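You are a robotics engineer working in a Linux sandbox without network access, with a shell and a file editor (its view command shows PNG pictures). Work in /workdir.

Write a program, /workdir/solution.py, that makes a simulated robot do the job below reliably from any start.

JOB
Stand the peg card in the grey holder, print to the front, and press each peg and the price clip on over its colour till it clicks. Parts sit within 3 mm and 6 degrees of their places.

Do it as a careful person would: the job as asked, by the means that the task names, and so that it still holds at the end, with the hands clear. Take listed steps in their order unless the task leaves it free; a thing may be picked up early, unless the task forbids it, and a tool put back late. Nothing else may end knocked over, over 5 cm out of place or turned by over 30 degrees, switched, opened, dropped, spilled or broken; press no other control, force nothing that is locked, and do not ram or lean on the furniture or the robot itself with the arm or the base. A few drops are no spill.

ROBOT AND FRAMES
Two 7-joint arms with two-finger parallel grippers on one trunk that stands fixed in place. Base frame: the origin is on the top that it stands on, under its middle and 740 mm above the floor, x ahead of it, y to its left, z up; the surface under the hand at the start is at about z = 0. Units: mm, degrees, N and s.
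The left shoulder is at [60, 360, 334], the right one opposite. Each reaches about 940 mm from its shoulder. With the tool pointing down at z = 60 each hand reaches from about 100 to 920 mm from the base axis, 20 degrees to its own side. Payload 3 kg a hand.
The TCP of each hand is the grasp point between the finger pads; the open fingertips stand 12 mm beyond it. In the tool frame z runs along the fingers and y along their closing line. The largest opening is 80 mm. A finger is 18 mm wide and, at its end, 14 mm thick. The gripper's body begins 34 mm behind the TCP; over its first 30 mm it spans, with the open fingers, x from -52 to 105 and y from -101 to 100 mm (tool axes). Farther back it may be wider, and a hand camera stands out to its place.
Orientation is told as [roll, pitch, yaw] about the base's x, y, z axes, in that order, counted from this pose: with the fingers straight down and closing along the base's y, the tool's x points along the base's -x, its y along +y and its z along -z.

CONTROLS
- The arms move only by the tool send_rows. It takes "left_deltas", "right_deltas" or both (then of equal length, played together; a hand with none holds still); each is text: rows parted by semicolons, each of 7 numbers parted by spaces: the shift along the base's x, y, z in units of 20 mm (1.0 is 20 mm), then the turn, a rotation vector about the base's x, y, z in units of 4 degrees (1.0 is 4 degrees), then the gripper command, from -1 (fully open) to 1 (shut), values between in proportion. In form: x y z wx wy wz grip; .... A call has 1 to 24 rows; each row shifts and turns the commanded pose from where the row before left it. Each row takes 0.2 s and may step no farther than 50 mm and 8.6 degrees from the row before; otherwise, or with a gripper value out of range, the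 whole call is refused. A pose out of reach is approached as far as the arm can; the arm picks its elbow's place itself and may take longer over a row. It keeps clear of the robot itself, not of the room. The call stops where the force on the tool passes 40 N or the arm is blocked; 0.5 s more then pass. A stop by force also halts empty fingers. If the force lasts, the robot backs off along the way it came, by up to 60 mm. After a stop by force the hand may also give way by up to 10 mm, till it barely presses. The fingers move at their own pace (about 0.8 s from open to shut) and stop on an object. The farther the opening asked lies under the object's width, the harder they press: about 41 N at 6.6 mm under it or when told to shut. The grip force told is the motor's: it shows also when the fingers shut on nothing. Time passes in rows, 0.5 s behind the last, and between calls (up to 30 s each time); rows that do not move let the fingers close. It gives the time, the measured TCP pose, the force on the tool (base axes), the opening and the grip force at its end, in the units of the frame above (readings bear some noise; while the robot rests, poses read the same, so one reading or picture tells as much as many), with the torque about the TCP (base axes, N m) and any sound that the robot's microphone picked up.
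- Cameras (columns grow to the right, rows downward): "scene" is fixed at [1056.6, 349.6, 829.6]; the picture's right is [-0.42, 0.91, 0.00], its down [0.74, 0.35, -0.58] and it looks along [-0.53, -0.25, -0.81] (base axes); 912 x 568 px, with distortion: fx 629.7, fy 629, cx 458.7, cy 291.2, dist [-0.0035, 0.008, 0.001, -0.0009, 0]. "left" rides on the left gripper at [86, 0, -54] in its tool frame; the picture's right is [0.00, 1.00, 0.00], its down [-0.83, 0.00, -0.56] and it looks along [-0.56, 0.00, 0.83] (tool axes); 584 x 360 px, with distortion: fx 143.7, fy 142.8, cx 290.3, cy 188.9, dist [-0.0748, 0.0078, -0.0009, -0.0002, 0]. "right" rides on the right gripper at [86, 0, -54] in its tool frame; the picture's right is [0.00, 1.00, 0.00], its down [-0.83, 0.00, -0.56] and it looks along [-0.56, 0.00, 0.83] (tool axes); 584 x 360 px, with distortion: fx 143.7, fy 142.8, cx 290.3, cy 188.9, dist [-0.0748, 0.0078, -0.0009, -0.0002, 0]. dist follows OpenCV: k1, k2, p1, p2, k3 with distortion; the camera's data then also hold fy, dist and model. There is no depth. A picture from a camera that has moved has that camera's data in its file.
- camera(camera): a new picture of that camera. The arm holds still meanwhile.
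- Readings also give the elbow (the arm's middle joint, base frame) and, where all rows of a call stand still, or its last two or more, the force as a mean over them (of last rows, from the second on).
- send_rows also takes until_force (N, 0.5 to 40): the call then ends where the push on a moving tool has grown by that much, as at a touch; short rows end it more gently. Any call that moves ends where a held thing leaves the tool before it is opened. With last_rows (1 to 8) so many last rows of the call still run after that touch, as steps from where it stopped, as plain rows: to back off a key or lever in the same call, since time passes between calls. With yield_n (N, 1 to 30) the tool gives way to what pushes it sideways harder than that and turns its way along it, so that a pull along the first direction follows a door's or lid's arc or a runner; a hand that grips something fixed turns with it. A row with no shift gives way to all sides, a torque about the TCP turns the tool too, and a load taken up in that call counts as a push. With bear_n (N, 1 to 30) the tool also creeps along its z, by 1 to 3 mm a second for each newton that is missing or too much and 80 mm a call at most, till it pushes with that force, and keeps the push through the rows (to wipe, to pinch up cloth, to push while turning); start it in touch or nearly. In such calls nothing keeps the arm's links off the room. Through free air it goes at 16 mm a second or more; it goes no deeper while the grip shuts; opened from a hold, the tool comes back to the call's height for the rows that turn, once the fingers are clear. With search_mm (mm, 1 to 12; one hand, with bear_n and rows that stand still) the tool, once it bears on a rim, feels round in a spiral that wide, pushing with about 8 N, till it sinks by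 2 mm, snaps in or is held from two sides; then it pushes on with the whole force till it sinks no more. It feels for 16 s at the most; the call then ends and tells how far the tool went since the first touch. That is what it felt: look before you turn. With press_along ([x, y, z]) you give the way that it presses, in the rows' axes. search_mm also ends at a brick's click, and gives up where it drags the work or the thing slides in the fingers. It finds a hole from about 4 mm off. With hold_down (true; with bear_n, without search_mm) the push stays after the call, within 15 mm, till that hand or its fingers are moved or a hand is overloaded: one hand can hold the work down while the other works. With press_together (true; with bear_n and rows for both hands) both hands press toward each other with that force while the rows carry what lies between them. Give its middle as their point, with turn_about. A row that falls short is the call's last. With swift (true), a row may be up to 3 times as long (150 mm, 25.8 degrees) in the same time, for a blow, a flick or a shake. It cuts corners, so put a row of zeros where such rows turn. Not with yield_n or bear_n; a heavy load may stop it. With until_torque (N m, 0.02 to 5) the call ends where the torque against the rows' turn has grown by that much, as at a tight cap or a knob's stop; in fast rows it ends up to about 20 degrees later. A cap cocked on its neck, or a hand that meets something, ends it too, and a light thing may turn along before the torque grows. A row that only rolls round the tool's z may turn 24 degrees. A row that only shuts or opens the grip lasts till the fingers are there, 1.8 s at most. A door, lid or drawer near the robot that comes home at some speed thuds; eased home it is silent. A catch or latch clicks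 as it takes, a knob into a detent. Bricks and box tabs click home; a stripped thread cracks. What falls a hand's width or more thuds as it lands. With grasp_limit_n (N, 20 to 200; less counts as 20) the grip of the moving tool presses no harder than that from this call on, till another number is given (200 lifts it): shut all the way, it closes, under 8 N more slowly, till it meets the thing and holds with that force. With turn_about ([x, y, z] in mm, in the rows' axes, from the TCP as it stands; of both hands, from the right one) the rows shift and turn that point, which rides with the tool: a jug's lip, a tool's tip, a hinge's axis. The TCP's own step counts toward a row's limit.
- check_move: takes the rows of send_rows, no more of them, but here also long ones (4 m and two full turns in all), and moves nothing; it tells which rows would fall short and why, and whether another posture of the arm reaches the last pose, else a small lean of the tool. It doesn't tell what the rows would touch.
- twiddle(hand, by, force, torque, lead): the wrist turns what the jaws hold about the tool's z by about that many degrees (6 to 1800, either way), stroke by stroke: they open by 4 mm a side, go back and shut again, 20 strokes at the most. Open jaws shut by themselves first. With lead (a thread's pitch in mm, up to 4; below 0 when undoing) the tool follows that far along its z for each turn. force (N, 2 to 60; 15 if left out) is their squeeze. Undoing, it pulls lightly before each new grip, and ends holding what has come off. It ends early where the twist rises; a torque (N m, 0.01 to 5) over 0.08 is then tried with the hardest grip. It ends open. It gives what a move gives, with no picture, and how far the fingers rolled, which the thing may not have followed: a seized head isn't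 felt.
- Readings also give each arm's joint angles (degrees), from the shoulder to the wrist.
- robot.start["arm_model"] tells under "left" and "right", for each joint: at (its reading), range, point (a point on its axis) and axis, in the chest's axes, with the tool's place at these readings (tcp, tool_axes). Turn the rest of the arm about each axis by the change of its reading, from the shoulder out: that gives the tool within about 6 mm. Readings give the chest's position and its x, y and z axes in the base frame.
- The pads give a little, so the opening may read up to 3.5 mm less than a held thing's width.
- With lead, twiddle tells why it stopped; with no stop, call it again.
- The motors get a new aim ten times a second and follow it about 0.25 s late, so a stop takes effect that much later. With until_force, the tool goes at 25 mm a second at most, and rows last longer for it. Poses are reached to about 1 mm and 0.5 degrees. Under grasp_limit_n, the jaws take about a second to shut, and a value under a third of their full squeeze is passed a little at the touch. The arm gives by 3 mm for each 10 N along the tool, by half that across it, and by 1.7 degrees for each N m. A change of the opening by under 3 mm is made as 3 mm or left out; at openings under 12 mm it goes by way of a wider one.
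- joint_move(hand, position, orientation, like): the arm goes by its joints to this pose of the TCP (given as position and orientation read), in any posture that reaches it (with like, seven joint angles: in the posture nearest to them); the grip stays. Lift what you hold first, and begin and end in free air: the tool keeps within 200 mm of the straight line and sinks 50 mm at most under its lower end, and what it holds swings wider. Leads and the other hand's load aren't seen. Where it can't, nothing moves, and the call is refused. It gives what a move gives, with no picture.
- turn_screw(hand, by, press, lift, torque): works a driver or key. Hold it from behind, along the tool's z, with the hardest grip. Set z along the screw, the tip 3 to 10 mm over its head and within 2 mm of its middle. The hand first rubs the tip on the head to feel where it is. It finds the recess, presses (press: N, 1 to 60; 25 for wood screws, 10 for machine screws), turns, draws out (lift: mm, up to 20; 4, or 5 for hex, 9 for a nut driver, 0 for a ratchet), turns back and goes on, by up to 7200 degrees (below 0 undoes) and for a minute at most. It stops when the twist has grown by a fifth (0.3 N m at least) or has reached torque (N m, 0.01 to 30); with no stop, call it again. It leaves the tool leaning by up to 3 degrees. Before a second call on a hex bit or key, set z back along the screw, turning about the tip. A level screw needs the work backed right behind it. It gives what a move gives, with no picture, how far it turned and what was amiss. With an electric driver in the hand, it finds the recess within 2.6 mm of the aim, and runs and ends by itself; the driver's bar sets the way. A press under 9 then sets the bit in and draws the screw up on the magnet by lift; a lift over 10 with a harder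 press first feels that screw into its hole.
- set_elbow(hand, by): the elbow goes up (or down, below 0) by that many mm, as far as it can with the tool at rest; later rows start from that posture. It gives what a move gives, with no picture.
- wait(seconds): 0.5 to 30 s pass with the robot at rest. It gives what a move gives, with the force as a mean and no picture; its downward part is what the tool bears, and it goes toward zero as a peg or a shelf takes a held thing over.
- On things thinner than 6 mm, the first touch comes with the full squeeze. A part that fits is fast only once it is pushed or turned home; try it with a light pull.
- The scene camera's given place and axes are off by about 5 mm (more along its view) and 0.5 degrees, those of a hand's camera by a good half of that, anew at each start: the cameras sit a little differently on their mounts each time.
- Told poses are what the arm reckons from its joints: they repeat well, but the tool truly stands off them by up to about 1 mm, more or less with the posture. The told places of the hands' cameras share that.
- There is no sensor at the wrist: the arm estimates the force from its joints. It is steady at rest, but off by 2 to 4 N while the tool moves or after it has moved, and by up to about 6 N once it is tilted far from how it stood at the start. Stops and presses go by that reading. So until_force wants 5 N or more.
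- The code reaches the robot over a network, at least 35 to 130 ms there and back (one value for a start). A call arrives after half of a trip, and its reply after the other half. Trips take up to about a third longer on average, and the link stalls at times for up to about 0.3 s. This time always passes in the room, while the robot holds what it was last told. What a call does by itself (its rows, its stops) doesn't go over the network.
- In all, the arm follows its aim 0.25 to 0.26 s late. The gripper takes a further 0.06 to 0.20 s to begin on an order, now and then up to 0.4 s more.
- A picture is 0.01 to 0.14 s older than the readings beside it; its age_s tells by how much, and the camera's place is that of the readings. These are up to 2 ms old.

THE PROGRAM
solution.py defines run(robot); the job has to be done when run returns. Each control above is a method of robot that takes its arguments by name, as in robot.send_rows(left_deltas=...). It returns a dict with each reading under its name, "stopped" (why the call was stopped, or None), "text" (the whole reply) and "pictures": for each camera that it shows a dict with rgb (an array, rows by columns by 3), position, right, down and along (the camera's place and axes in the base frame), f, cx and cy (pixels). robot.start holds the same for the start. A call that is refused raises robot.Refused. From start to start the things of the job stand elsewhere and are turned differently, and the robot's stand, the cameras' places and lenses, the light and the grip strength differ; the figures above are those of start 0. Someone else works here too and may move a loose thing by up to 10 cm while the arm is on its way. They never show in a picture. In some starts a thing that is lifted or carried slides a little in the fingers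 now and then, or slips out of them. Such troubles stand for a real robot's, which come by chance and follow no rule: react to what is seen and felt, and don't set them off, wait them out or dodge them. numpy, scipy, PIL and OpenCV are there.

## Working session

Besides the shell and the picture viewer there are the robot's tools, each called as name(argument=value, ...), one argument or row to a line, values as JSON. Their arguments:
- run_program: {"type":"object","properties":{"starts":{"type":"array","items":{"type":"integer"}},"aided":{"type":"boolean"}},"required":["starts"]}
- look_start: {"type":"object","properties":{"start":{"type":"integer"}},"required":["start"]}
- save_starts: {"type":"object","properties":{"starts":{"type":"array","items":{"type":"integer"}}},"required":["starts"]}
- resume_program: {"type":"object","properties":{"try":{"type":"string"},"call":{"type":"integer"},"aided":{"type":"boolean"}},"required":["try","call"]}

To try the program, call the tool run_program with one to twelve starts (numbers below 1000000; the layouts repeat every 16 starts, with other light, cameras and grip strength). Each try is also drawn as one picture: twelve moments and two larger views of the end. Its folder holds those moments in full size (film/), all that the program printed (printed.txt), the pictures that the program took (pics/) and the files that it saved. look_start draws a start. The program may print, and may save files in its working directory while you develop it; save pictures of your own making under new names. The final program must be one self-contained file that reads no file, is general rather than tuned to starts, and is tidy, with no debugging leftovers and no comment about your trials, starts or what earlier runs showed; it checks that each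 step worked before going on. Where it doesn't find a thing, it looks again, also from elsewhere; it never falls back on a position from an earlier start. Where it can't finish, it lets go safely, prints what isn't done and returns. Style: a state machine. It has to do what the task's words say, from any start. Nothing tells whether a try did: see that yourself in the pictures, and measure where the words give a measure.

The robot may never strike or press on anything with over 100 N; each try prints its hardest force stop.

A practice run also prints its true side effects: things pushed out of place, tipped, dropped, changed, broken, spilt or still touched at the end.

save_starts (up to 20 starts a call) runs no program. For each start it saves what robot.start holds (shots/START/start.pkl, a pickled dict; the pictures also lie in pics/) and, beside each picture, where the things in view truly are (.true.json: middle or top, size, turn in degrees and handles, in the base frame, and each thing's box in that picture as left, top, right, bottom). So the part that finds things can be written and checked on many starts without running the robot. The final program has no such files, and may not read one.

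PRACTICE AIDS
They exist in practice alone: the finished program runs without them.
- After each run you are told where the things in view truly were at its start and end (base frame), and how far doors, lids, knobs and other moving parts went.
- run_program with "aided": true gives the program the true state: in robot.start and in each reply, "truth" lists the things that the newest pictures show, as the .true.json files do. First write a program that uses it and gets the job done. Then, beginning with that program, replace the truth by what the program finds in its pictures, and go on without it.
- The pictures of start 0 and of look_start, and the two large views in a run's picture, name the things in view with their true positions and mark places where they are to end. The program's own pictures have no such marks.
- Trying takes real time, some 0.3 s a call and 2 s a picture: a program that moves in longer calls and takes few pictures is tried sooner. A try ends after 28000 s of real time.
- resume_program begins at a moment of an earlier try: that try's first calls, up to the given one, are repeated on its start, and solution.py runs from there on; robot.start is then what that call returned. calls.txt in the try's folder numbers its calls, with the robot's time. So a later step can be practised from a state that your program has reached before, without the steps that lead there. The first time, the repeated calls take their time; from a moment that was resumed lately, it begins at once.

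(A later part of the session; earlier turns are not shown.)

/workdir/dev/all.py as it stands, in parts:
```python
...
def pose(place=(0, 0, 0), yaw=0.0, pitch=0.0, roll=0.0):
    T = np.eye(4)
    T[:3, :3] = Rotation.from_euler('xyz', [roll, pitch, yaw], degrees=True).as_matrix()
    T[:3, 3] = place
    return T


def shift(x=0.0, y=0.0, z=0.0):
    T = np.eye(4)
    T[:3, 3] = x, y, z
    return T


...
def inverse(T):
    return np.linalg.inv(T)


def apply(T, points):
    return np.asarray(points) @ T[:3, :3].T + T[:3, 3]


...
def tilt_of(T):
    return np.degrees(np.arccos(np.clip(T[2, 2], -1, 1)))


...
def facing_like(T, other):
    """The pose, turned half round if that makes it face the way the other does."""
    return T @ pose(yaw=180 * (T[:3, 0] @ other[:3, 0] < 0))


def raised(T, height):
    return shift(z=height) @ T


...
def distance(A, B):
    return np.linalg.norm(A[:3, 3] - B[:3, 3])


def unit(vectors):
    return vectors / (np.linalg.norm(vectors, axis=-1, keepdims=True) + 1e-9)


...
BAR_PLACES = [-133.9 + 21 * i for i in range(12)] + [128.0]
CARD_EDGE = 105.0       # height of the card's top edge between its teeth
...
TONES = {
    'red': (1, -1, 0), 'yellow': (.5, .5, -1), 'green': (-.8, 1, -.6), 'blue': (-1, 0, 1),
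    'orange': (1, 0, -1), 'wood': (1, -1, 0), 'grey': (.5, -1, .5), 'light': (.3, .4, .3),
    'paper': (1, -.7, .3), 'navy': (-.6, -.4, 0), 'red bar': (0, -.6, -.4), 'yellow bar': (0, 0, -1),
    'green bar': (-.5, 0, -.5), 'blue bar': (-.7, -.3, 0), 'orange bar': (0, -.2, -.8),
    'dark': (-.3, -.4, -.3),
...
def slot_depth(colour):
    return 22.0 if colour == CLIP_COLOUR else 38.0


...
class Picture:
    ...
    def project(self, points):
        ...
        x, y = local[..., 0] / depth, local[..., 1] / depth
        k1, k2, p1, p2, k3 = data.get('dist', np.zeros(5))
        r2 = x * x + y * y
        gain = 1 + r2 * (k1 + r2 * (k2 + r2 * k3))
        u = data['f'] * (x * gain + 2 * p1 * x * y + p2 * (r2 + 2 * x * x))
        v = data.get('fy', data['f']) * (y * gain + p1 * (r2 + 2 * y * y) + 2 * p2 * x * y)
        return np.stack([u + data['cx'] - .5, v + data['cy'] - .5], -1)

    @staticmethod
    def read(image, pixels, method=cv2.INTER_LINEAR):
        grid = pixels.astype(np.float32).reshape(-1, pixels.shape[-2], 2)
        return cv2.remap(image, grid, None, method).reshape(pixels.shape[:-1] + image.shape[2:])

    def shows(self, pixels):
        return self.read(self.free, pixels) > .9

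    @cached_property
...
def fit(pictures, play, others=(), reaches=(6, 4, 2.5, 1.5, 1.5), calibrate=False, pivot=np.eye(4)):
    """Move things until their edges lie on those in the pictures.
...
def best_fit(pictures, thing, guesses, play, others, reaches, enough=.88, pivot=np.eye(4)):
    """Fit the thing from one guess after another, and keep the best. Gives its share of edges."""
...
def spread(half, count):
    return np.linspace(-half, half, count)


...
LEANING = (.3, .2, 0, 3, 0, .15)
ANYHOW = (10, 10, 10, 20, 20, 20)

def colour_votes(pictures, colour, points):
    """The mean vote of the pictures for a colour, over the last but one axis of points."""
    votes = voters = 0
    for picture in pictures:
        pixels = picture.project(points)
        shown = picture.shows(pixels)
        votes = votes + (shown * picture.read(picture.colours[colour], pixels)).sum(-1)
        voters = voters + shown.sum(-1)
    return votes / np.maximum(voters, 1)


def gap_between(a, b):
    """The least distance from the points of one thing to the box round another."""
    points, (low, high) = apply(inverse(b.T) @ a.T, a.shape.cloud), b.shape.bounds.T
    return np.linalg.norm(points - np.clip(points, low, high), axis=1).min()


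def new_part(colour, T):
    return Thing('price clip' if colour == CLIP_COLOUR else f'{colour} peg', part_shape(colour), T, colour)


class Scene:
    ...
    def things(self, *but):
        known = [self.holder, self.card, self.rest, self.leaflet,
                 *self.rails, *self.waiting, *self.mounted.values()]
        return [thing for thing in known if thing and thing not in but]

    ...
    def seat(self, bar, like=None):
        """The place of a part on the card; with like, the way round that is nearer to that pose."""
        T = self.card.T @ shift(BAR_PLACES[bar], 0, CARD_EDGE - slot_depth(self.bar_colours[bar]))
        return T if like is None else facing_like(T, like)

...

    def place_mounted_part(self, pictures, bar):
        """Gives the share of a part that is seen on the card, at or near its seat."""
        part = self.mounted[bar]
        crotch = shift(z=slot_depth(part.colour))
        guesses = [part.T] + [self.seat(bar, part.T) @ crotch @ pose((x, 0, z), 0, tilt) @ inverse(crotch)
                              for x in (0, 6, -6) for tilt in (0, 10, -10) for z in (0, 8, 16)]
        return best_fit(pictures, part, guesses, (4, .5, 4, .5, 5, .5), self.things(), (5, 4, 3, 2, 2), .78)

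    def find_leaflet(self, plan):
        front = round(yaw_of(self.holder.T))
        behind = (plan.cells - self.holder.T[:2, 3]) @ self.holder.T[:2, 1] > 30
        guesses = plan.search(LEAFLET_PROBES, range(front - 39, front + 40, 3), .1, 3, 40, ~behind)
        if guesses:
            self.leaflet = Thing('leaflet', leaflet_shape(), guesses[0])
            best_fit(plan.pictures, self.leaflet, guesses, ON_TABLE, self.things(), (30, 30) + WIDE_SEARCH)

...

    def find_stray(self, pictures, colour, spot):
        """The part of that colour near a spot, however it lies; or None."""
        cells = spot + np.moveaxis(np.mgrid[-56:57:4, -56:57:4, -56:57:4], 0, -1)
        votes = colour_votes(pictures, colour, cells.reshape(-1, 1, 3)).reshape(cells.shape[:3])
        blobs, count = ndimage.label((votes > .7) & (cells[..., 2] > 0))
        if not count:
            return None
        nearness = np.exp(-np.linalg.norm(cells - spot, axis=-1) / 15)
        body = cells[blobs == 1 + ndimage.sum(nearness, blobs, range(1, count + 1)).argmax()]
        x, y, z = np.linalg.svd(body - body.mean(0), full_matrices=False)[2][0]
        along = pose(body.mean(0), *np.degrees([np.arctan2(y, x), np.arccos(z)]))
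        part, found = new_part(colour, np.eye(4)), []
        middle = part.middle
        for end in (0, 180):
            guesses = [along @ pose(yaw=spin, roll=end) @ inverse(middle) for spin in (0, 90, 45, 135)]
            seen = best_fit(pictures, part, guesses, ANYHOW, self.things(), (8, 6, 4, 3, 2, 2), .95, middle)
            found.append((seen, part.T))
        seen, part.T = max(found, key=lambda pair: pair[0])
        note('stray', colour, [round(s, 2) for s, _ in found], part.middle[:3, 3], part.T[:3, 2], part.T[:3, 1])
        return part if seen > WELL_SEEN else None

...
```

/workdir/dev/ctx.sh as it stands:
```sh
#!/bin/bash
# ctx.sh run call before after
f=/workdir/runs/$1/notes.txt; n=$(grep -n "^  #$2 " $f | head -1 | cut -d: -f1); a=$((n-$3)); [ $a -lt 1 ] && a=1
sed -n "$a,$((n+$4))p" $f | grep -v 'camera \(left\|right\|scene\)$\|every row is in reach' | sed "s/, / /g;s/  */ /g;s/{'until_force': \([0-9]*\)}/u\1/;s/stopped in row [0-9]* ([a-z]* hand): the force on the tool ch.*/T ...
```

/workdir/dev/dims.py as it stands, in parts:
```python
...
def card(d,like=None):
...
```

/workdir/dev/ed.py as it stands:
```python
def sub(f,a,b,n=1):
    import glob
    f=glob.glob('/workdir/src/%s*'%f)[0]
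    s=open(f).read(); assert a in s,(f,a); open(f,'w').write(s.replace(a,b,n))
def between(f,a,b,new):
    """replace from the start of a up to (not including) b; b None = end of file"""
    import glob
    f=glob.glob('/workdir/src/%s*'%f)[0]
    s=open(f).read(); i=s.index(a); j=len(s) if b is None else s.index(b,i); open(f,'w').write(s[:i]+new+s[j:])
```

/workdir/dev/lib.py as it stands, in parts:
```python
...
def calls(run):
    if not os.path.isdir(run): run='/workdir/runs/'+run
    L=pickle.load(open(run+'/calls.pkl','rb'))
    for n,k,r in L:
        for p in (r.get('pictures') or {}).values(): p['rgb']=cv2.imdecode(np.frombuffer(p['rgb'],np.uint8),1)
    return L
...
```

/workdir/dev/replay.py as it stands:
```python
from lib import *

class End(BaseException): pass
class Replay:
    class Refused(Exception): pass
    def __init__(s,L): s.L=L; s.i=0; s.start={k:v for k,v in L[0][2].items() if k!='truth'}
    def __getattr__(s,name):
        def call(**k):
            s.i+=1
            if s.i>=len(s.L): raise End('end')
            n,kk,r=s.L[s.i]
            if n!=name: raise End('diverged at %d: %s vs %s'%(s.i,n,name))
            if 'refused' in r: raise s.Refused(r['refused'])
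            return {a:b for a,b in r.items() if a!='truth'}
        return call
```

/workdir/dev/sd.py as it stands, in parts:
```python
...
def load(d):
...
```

View /workdir/dev/c1.png

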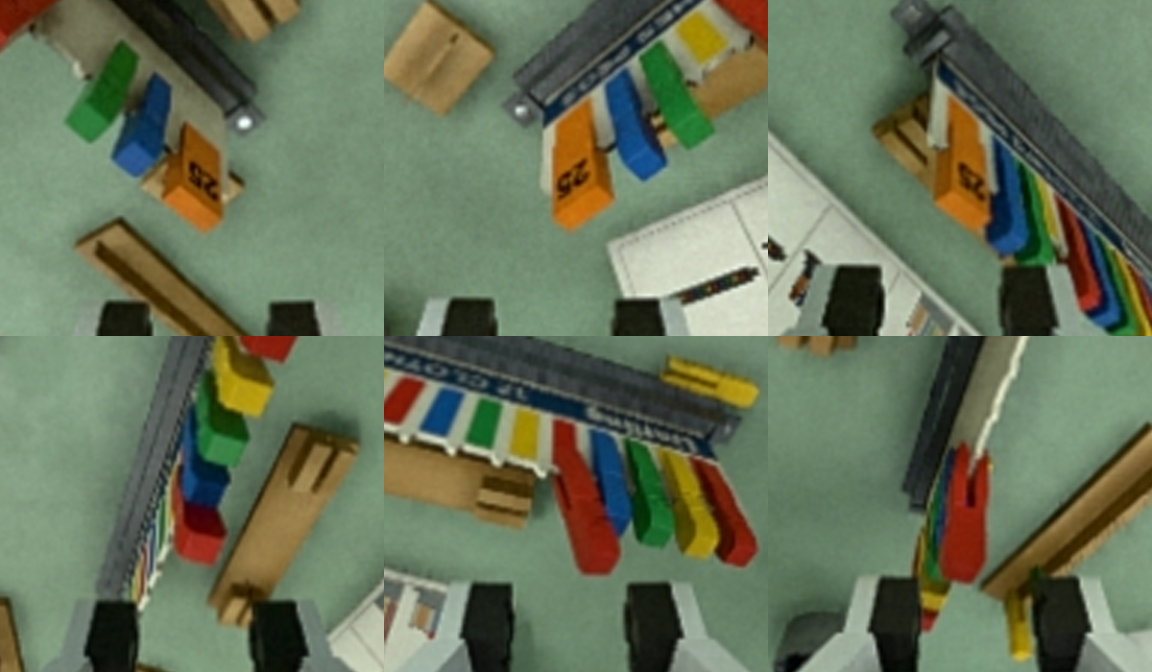

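```bash
cd /workdir && dev/ctx.sh 020_start57 948 9 8 150; echo; dev/ctx.sh 020_start57 690 7 16 190; echo; dev/ctx.sh 020_start57 825 0 10 130;  dev/ctx.sh 020_start57 846 0 12 200; dev/ctx.sh 020_start57 891 4 0 130
```

```text
 #941 t1220 r [705.3 11.3 86.7] [0.0 0.1 -15.3] F [-2.2 2.0 0.9] w 28.1 0.2 
hover price clip 0.88 [-0.77 1.15 -0. -0. -0. 0.01] [ 0. 0. 43.6 0. 0. 0. ]
 #943 t1220 r [704.0 13.2 78.8] [0.0 0.1 -15.3] F [-0.8 0.6 2.3] w 28.1 0.1 
 #944 t1222 r [704.5 12.2 55.9] [0.0 0.1 -15.3] F [-1.1 2.0 1.2] w 28.1 0.1 u9 
 #945 t1223 r [704.5 12.2 55.9] [0.0 0.1 -15.3] F [-1.3 2.1 1.1] w 10.6 34.5 
 #946 t1224 r [704.6 12.5 87.7] [0.0 0.1 -15.3] F [-1.7 1.2 -0.5] w 10.6 0.1 
STATE slide_on 12
 #948 t1225 r [704.3 12.4 95.0] [0.0 0.1 -15.3] F [-1.8 1.5 0.0] w 0.0 26.1 stopped in row 1 (right hand): the held thing left the tool; the commanded
TROUBLE the right hand did not arrive: stopped in row 1 (right hand): the held thing left the tool; the commanded pose is now the measured one
 #950 t1229 r [479.8 -198.5 419.9] [0.0 0.1 -6.2] F [-1.1 2.7 0.3] w 0.0 26.6 
 #951 t1231 r [439.9 -360.0 719.6] [0.0 0.1 -0.1] F [-0.5 1.8 1.3] w 0.0 26.3 {'hand': 'right' 'position': [440.0 -359.9 720.0] 'orientation': [0.0 0.

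 #685 t871 r [435.0 -50.2 181.7] [-0.1 -0.3 179.4] F [-0.6 1.9 -2.1] w 32.2 0.1 
STATE take_part 8
 #687 t875 r [801.9 -134.8 103.2] [0.0 0.2 -167.3] F [-0.3 -1.2 0.6] w 32.2 0.1 
hover green peg 0.99 [ 1.05 0.47 0. -0. -0. -0.32] [ 0. 0. 59.5 0. 0. 180. ]
 #689 t876 r [802.9 -133.8 96.5] [0.0 0.1 -167.8] F [-0.1 0.0 1.4] w 32.2 0.1 
 #690 t878 r [802.8 -134.5 80.1] [0.0 0.1 -167.7] F [-1.1 0.6 1.9] w 32.2 0.1 u9 
TROUBLE the fingers do not get down to the green peg
STATE recover 10
 #692 t878 r [802.9 -134.7 80.3] [0.0 0.1 -167.8] F [-1.1 0.5 1.9] w 32.2 0.1 
 #693 t880 r [802.6 -135.0 130.8] [0.0 0.1 -167.8] F [0.9 1.0 0.8] w 32.2 0.0 
 #694 check right hand would fall short: row 3 (row 3: joint 1 at its end (1 is at the shoulder); short by 30.0 mm and 0.0 degrees; another posture of t
 #695 check right hand would fall short: row 3 4 (row 3: joint 1 at its end (1 is at the shoulder); short by 26.0 mm and 0.0 degrees; another posture o
 #696 check right hand would fall short: row 3 (row 3: joint 1 at its end (1 is at the shoulder); short by 30.0 mm and 0.0 degrees; another posture of t
 #697 check right hand would fall short: row 3 4 (row 3: joint 1 at its end (1 is at the shoulder); short by 26.0 mm and 0.0 degrees; another posture o
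TROUBLE the right hand has no free way
STATE recover 10
 #699 t881 r [802.6 -134.8 130.6] [0.0 0.1 -167.8] F [0.8 1.1 0.8] w 32.2 0.1 
 #700 t882 r [802.2 -135.8 180.9] [0.0 0.1 -167.8] F [0.1 1.0 0.4] w 32.2 0.2 
 #701 check right hand would fall short: row 1 2 (row 1: joint 1 at its end (1 is at the shoulder); short by 10.0 mm and 0.0 degrees; another posture o
 #702 check right hand would fall short: row 1 2 (row 1: joint 1 at its end (1 is at the shoulder); short by 21.0 mm and 0.0 degrees; another posture o

 #825 t1034 r [759.3 -33.6 47.3] [2.0 0.7 108.2] F [-1.0 -1.7 0.9] w 32.0 0.1 
loose [ -9.85 0.37 55.4 -0. -90. -0. ] 90.73953069711565
 #826 t1035 r [759.3 -33.9 39.7] [2.0 0.7 108.2] F [0.5 0.1 0.2] w 32.0 0.0 
 #827 t1036 r [758.8 -33.6 15.7] [2.3 0.3 108.2] F [-1.5 0.3 1.2] w 32.0 0.1 u9 
 #828 t1037 r [758.7 -33.6 15.6] [2.3 0.3 108.2] F [-1.4 0.2 1.5] w 15.9 33.7 
 #829 t1039 r [758.9 -33.5 62.6] [2.3 0.3 108.1] F [-1.4 1.4 0.6] w 15.9 33.6 
STATE set_down 10
 #831 t1042 r [479.9 -224.5 36.0] [0.2 0.1 90.2] F [-2.3 0.5 1.8] w 15.9 33.9 
 #832 t1044 r [479.7 -224.3 16.0] [0.3 0.1 90.2] F [-1.6 0.9 2.9] w 15.9 33.5 u6 TOUCH
 #833 t1045 r [479.6 -224.3 16.0] [0.3 0.1 90.2] F [-1.5 0.9 2.6] w 32.0 0.1 
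 #846 t1068 r [480.0 -223.8 50.0] [-1.6 30.1 91.3] F [-0.5 0.6 2.0] w 32.0 0.2 
loose [-11.72 -0.21 55.51 -0. -60. 0. ] 69.99124334747881
 #847 t1068 r [479.7 -224.3 42.4] [-1.1 29.8 91.5] F [0.1 1.9 2.3] w 32.0 0.0 
 #848 t1070 r [479.9 -224.3 18.0] [-1.1 29.8 91.1] F [1.2 0.9 0.7] w 32.0 0.0 u9 
 #849 t1071 r [479.9 -224.3 18.1] [-1.1 29.8 91.1] F [1.2 0.8 0.9] w 15.9 34.3 
 #850 t1073 r [479.0 -224.7 64.4] [-1.1 29.7 91.1] F [-0.7 0.2 1.4] w 15.9 33.6 
STATE set_down 10
 #852 t1075 r [681.0 -224.0 38.2] [-0.2 30.3 90.1] F [-3.2 -1.6 0.4] w 15.9 34.0 
 #853 t1078 r [681.0 -224.3 17.9] [-0.1 30.3 90.1] F [-0.7 -0.1 3.0] w 15.9 34.2 u6 TOUCH
 #854 t1079 r [681.0 -224.4 17.8] [-0.1 30.3 90.1] F [-0.4 0.1 2.3] w 31.7 0.1 
 #855 t1080 r [680.5 -223.6 49.8] [-0.1 30.3 90.1] F [-1.7 -0.8 1.0] w 31.7 0.1 
STATE examine 10
 #888 t1134 r [479.6 -226.7 97.1] [1.8 -28.4 -84.0] F [-1.2 -0.4 3.8] w 32.2 0.1 
 #889 t1135 r [480.4 -224.5 49.4] [1.9 -29.9 -90.1] F [0.7 -1.6 2.4] w 32.2 0.1 
loose [-12.18 -0.39 55.5 -90. 0. 155.88] 70.02469883109273
 #890 t1136 r [479.1 -224.2 41.8] [2.4 -30.1 -90.3] F [1.1 -1.0 2.5] w 32.2 0.0 
 #891 t1138 r [480.2 -227.4 31.9] [2.4 -30.1 -90.6] F [-0.4 -0.3 1.7] w 32.2 0.0 u9 stopped in row 4 (right hand): the arm was blo
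```

```bash
cd /workdir && grep "^  #891 " runs/020_start57/notes.txt | cut -c100-260; cd dev; cat > t.py <<'E'
import pickle,numpy as np,glob
np.set_printoptions(suppress=True,precision=0,linewidth=200)
L=pickle.load(open('../runs/020_start57/calls.pkl','rb'))
print(L[0][2]['arm_model']['right']['range'])
last=None
for i,(n,k,r) in enumerate(L):
    if 'right_joint angles' in r and (320<i<695 or 860<i<893):
        q=np.array(r['right_joint angles'])
        if last is None or abs(q[0]-last[0])>28 or i in (690,891): print(i,n[:5],q,np.array(r['right_position']),np.array(r['right_elbow'])); last=q
for run in sorted(glob.glob('../runs/019*')+glob.glob('../runs/020*')):
    L=pickle.load(open(run+'/calls.pkl','rb'))
    print(run[8:],[np.abs([r[h+'_joint angles'] for n,k,r in L if h+'_joint angles' in r]).max(0)[[0,2,4]] for h in ('left','right')],[min(r[h+'_elbow'][2] for n,k,r in L if h+'_elbow' in r) for h in ('left','right')])
E
python t.py
```

```text
ce': 9}  stopped in row 4 (right hand): the arm was blocked (forearm on something outside); the commanded pose is now t
[[-164.0, 164.0], [-99.0, 99.0], [-164.0, 164.0], [6.0, 174.0], [-164.0, 164.0], [-33.0, 179.0], [-209.0, 119.0]]
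321 send_ [  31.    3.  -20.  151.    2.   26. -125.] [ 480. -280.  130.] [ 154. -336.  646.]
360 send_ [ 76.  16. -56. 150.  33.  24. -42.] [ 473. -260.   98.] [ 158. -250.  625.]
376 send_ [  42.   43.  -38.   67.   25.   78. -173.] [ 760. -130.  310.] [ 288. -221.  522.]
379 send_ [ 99.  15. -64. 113.  15.  62. -61.] [510.   9. 310.] [ 115. -233.  630.]
391 send_ [ 137.  -38.  -82.  160.  -60.   44. -135.] [205. -36. 138.] [ 250. -427.  591.]
440 joint [-19. -30.  46.  72.  27. 127. -25.] [224. -17. 720.] [ -22. -269.  637.]
510 send_ [ 15. -46.  26. 159.  20.  66.  24.] [ 294. -151.  310.] [-121. -371.  606.]
538 send_ [ 49. -18.   9. 141.   3.  57. -34.] [290.  10. 310.] [  38. -367.  660.]
560 send_ [  18.   35.  -11.  110.   12.   36. -135.] [ 681. -280.   76.] [ 301. -297.  546.]
565 send_ [ 48.  39. -42. 106.  35.  48.  30.] [ 688. -257.  130.] [ 267. -215.  541.]
590 send_ [ 83. -20. -24. 141.  -9.  57. -24.] [290.  10. 310.] [  90. -398.  657.]
593 send_ [ 126.  -25. -120.  144.  -45.   31. -163.] [ 501. -260.   98.] [ 219. -456.  602.]
603 send_ [ 66. -43. -25. 158. -19.  64.  56.] [ 310. -150.  310.] [  25. -522.  615.]
609 send_ [ 141.  -32. -110.  101.  -32.   69.  -50.] [ 650. -150.  310.] [ 260. -420.  585.]
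621 send_ [101.  -4. -60. 139.  -4.  43.  63.] [422. -42. 220.] [ 126. -325.  652.]
627 send_ [133. -29. -95. 131. -38.  52. -99.] [479. -61. 220.] [ 229. -420.  607.]
630 send_ [ 87.  -9. -44. 173. -25.  15.  20.] [ 251. -128.   98.] [ 118. -357.  655.]
636 send_ [ 136.  -34.  -81.  160.  -56.   41. -138.] [204. -35. 138.] [ 235. -416.  604.]
690 send_ [ 164.  -94.  -91.   56.  -93.   87. -153.] [ 803. -134.   80.] [ 386. -370.  310.]
861 send_ [ -2.  30.  13. 116. -11.  35.  28.] [ 652. -242.   96.] [ 288. -348.  568.]
878 send_ [ -40.   21.   52.  143.  -38.   28. -168.] [ 496. -219.   97.] [ 226. -414.  610.]
881 send_ [ -8.   9.  24. 151. -11.  20.  -8.] [ 465. -229.   97.] [ 188. -345.  634.]
888 send_ [ 89.  27. -60. 144.  -6.  32. 118.] [ 480. -227.   97.] [ 135. -179.  596.]
891 send_ [ 88.  47. -54. 138.  23.  31. 107.] [ 480. -227.   32.] [134. -99. 516.]
019_start1600 [array([150., 121., 115.]), array([25., 23., 17.])] [369.2, 551.2]
019_start1601 [array([164., 120.,  54.]), array([12.,  1.,  0.])] [474.9, 651.0]
019_start1602 [array([31., 22., 17.]), array([ 82., 115.,  57.])] [564.1, 476.1]
019_start1603 [array([28., 24., 18.]), array([ 94.,  69., 125.])] [521.0, 376.0]
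019_start1604 [array([39., 65., 49.]), array([164., 128.,  60.])] [506.7, 372.0]
019_start1605 [array([27., 18., 14.]), array([133., 130.,  86.])] [561.9, 385.9]
019_start1606 [array([27., 22., 15.]), array([137., 147.,  79.])] [565.0, 334.9]
019_start1608 [array([32., 17., 14.]), array([ 92., 119.,  72.])] [547.1, 346.9]
019_start1611 [array([30., 16., 11.]), array([29., 49., 98.])] [567.0, 427.0]
019_start1612 [array([41., 64., 57.]), array([124., 126.,  60.])] [439.1, 445.9]
019_start1613 [array([39., 65., 37.]), array([150., 145.,  54.])] [371.0, 333.0]
019_start1614 [array([161., 121.,  96.]), array([29., 16., 12.])] [453.7, 547.0]
020_start48 [array([154., 145., 109.]), array([24., 23., 18.])] [380.1, 561.0]
020_start49 [array([48., 42., 31.]), array([131., 147.,  84.])] [369.9, 351.2]
020_start51 [array([25., 24., 19.]), array([120.,  92., 150.])] [515.9, 366.0]
020_start53 [array([27., 18., 14.]), array([137., 130., 117.])] [557.9, 469.0]
020_start55 [array([28., 17., 14.]), array([155., 133.,  67.])] [555.9, 417.0]
020_start57 [array([45., 35., 30.]), array([164., 139.,  93.])] [403.0, 309.8]
```

```bash
cd /workdir/dev && cat > t.py <<'E'
from ed import *
between('45','    def place_mounted_part(','    def find_leaflet(','''    def riding_poses(self, part, bar):
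        """Poses in which a part may sit astride the card near a bar."""
        notch = facing_like(self.card.T @ shift(BAR_PLACES[bar], 0, CARD_EDGE), part.T)
        return [notch @ pose((x, 0, z), 0, tilt) @ shift(z=-slot_depth(part.colour))
                for x in (0, 6, -6) for tilt in (0, 12, -12) for z in (0, 8, 16)]

    def place_mounted_part(self, pictures, bar):
        """Gives the share of a part that is seen on the card, at or near its seat."""
        part = self.mounted[bar]
        return best_fit(pictures, part, [part.T] + self.riding_poses(part, bar), RIDING, self.things(),
                        (5, 4, 3, 2, 2), .78)

''')
sub('45','ANYHOW = ','RIDING = (4, .5, 4, .5, 5, .5)          # play of a part on the card\nANYHOW = ')
between('45','    def find_stray(','    @staticmethod','''    def find_stray(self, pictures, colour, spot):
        """The part of that colour near a spot, however it lies; or None."""
        blob = colour_blob(pictures, colour, spot)
        if blob is None:
            return None
        part, found = new_part(colour, np.eye(4)), []
        middle = part.middle
        guesses = [raised(blob, z) @ pose(yaw=spin, roll=end) @ inverse(middle)
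                   for z in (0, -14) for spin in (0, 45, 90, 135) for end in (0, 180)]
        x, y, z = apply(inverse(self.card.T), blob[:3, 3])
        if abs(y) < 15 and z > CARD_EDGE - 20:
            guesses += self.riding_poses(part, np.abs(BAR_PLACES - x).argmin())[:9]
        for part.T in guesses:
            seen = fit(pictures, {part: ANYHOW}, self.things(), (10, 7, 5, 4, 3, 2, 2), pivot=middle)[part]
            filled = colour_votes(pictures, colour, apply(part.middle, (part.shape.cloud - middle[:3, 3]) * .8))
            found.append((seen, filled, slot_shade(pictures, part), part.T))
        return found

''')
sub('45','def gap_between(','''def colour_blob(pictures, colour, spot):
    """The pose, with z along it, of the patch near a spot that all pictures see in a colour; or None."""
    cells = spot + np.moveaxis(np.mgrid[-56:57:4, -56:57:4, -56:57:4], 0, -1)
    votes = colour_votes(pictures, colour, cells.reshape(-1, 1, 3)).reshape(cells.shape[:3])
    blobs, count = ndimage.label((votes > .7) & (cells[..., 2] > 0), np.ones((3, 3, 3)))
    if not count:
        return None
    nearness = np.exp(-np.linalg.norm(cells - spot, axis=-1) / 15)
    body = cells[blobs == 1 + ndimage.sum(nearness, blobs, range(1, count + 1)).argmax()]
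    x, y, z = np.linalg.svd(body - body.mean(0), full_matrices=False)[2][0]
    return pose(body.mean(0), *np.degrees([np.arctan2(y, x), np.arctan2(np.hypot(x, y), z)]))


def slot_shade(pictures, part):
    """How much darker a part is between its legs than along the middle of its head."""
    half, _, top = part.shape.bounds[:, 1]
    zs, shades = np.linspace(4, min(slot_depth(part.colour), top / 2 - 6) - 2, 12), []
    for picture, side in itertools.product(pictures, (-1, 1)):
        if side * unit(apply(inverse(part.middle), picture.T[:3, 3]))[0] > .25:
            pixels = picture.project(apply(part.T, [[(side * half, y, z) for y in spread(2, 5)] for z in (*zs, *(top - zs))]))
            slot, head = (picture.read(picture.rgb, pixels) @ TONES[part.colour]).min(1).reshape(2, -1).mean(1)
            shades.append((head - slot) / (abs(head) + abs(slot) + 10))
    return np.mean(shades or 0)


def gap_between(''')
sub('45','    return votes / np.maximum(voters, 1)','    return votes / np.maximum(voters, 2)')
E
python t.py; cat > t2.py <<'E'
from sd import *
from multiprocessing import Pool
D=pickle.load(open('sd020.pkl','rb'))
def one(i):
    d=D[i]; sc,P=load(d); t=d['truth']; c=np.array(t['centre'])
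    spot=c+np.random.default_rng(i).normal(0,6,3); spot[2]=130 if c[2]>90 else 8
    F=sc.find_stray(P,d['colour'],spot)
    if F is None: return '%d none'%i
    m=new_part(d['colour'],np.eye(4)).middle; out=[]; kept=[]
    for s,f,sh,T in sorted(F,key=lambda x:-x[0]-x[1]):
        if any(distance(T,K)<4 for K in kept): continue
        kept.append(T); out.append('(%.2f %.2f %+.2f e%.1f t%d)'%(s,f,sh,np.linalg.norm((T@m)[:3,3]-c),tilt_of(T)))
    return '%d %s t%d %s'%(i,d['colour'][0],t['tilt'],' '.join(out[:3]))
if __name__=='__main__':
    cv2.setNumThreads(1)
    for l in Pool(2).map(one,[i for i in range(len(D)) if i not in (6,7,31,35,39)]): print(l)
E
time OMP_NUM_THREADS=1 python t2.py
```

```text
0 y t90 (1.00 0.99 +0.46 e2.0 t90) (0.93 0.99 -0.17 e1.8 t89) (0.69 1.00 -0.49 e5.8 t89)
1 r t61 (0.96 0.92 +0.62 e1.7 t61) (0.90 0.92 -0.12 e1.9 t118) (0.77 0.96 -0.48 e4.3 t118)
2 r t0 (0.98 0.73 +0.48 e0.6 t0) (0.88 0.79 -0.45 e1.1 t179)
3 g t52 (0.94 0.90 +0.87 e1.0 t51) (0.88 0.95 -0.87 e1.1 t127) (0.66 0.93 +0.08 e1.7 t45)
4 g t0 (0.99 1.00 +0.35 e0.7 t0) (0.92 1.00 -0.33 e0.5 t179) (0.60 0.94 +0.26 e9.2 t2)
5 o t1 (0.97 0.64 +0.47 e1.0 t1) (0.86 0.66 -0.48 e0.6 t177) (0.69 0.68 +0.27 e4.6 t2)
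8 y t0 (0.99 1.00 +0.38 e0.8 t0) (0.85 0.99 -0.10 e0.4 t179)
9 r t3 (0.98 0.59 +0.60 e0.9 t2) (0.81 0.64 -0.60 e0.9 t177) (0.73 0.70 -0.83 e5.2 t176)
10 r t0 (0.99 0.51 +0.41 e0.5 t0) (0.90 0.56 -0.40 e0.5 t179) (0.71 0.61 -0.13 e8.4 t179)
11 b t3 (0.97 0.64 +0.92 e1.3 t1) (0.71 0.72 -0.92 e2.9 t178) (0.62 0.75 -0.91 e8.2 t178)
12 b t0 (0.94 0.98 +0.47 e1.5 t1) (0.84 0.96 -0.11 e0.9 t179)
13 g t90 (0.98 1.00 +0.23 e0.6 t90) (0.90 1.00 -0.22 e0.9 t90)
14 g t0 (1.00 0.98 +0.61 e0.2 t0) (0.86 0.99 -0.62 e0.2 t179) (0.59 0.90 +0.26 e9.9 t1)
15 o t90 (0.99 0.64 -0.00 e1.0 t90) (0.99 0.51 +0.01 e0.9 t89) (0.63 0.60 +0.69 e7.0 t64)
16 b t90 (0.99 1.00 +0.02 e1.1 t89) (0.95 1.00 +0.00 e0.5 t89)
17 b t90 (0.95 1.00 +0.06 e0.5 t90) (0.91 1.00 -0.00 e0.7 t89)
18 b t0 (0.97 0.98 +0.29 e0.4 t0) (0.86 0.97 -0.31 e0.5 t179)
19 g t101 (0.98 1.00 +0.24 e0.9 t101) (0.92 1.00 -0.03 e0.8 t79) (0.81 0.99 +0.14 e5.1 t90)
20 o t13 (0.90 0.55 +0.65 e1.3 t11) (0.80 0.63 -0.63 e1.3 t168) (0.57 0.59 +0.09 e8.6 t3)
21 y t90 (0.99 1.00 -0.08 e0.7 t90) (0.96 1.00 +0.07 e0.7 t89)
22 r t25 (1.00 0.99 +0.16 e1.1 t24) (0.95 1.00 -0.11 e1.9 t155)
23 y t90 (1.00 1.00 -0.07 e1.3 t89) (1.00 1.00 +0.07 e1.4 t90)
24 y t180 (1.00 0.98 +0.06 e1.4 t179) (0.91 0.98 -0.05 e1.3 t0) (0.84 0.98 +0.01 e5.4 t0)
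25 y t2 (0.94 0.81 +0.35 e1.2 t1) (0.84 0.82 -0.12 e1.4 t179)
26 b t0 (0.95 0.98 +0.48 e1.2 t0) (0.82 0.95 -0.15 e1.4 t177) (0.72 0.99 -0.42 e4.5 t177)
27 g t90 (1.00 1.00 +0.21 e0.3 t90) (0.95 1.00 -0.03 e0.2 t90)
28 g t0 (0.99 0.96 +0.53 e0.6 t0) (0.79 0.98 -0.52 e0.7 t179) (0.66 0.89 -0.20 e4.9 t177)
29 b t0 (0.92 0.95 +0.65 e1.9 t0) (0.84 0.95 -0.23 e1.3 t177) (0.79 0.88 +0.40 e9.0 t2)
30 o t90 (0.90 0.86 -0.00 e1.2 t89) (0.92 0.73 +0.03 e1.8 t88) (0.52 0.87 -0.40 e8.0 t118)
32 y t90 (0.72 0.84 -0.57 e9.1 t88) (0.74 0.79 +0.57 e8.9 t93) (0.68 0.82 +0.18 e11.6 t88)
33 r t12 (0.97 0.79 +0.54 e1.2 t12) (0.85 0.82 -0.30 e1.5 t168) (0.71 0.88 -0.48 e5.0 t167)
34 r t0 (1.00 0.83 +0.87 e0.9 t0) (0.83 0.89 -0.87 e0.9 t179)
36 y t90 (0.93 0.94 +0.20 e1.7 t90) (0.89 0.92 +0.39 e3.2 t89)
37 b t12 (0.98 0.76 +0.80 e1.3 t11) (0.73 0.84 -0.78 e1.6 t168) (0.71 0.86 -0.68 e5.2 t167)
38 b t0 (0.99 0.96 +0.33 e0.7 t0) (0.88 0.97 -0.36 e0.7 t179)
40 g t90 (0.97 0.90 +0.24 e1.5 t90) (0.93 0.88 +0.01 e1.3 t89) (0.68 0.90 +0.08 e4.4 t86)
41 g t90 (0.99 0.93 +0.09 e1.1 t89) (0.93 0.91 -0.08 e0.7 t90)
42 g t90 (0.95 0.98 +0.28 e1.1 t90) (0.89 0.98 -0.04 e1.2 t89) (0.87 0.99 +0.01 e2.4 t87)
real	0m42.465s
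user	1m21.410s
sys	0m0.740s
```

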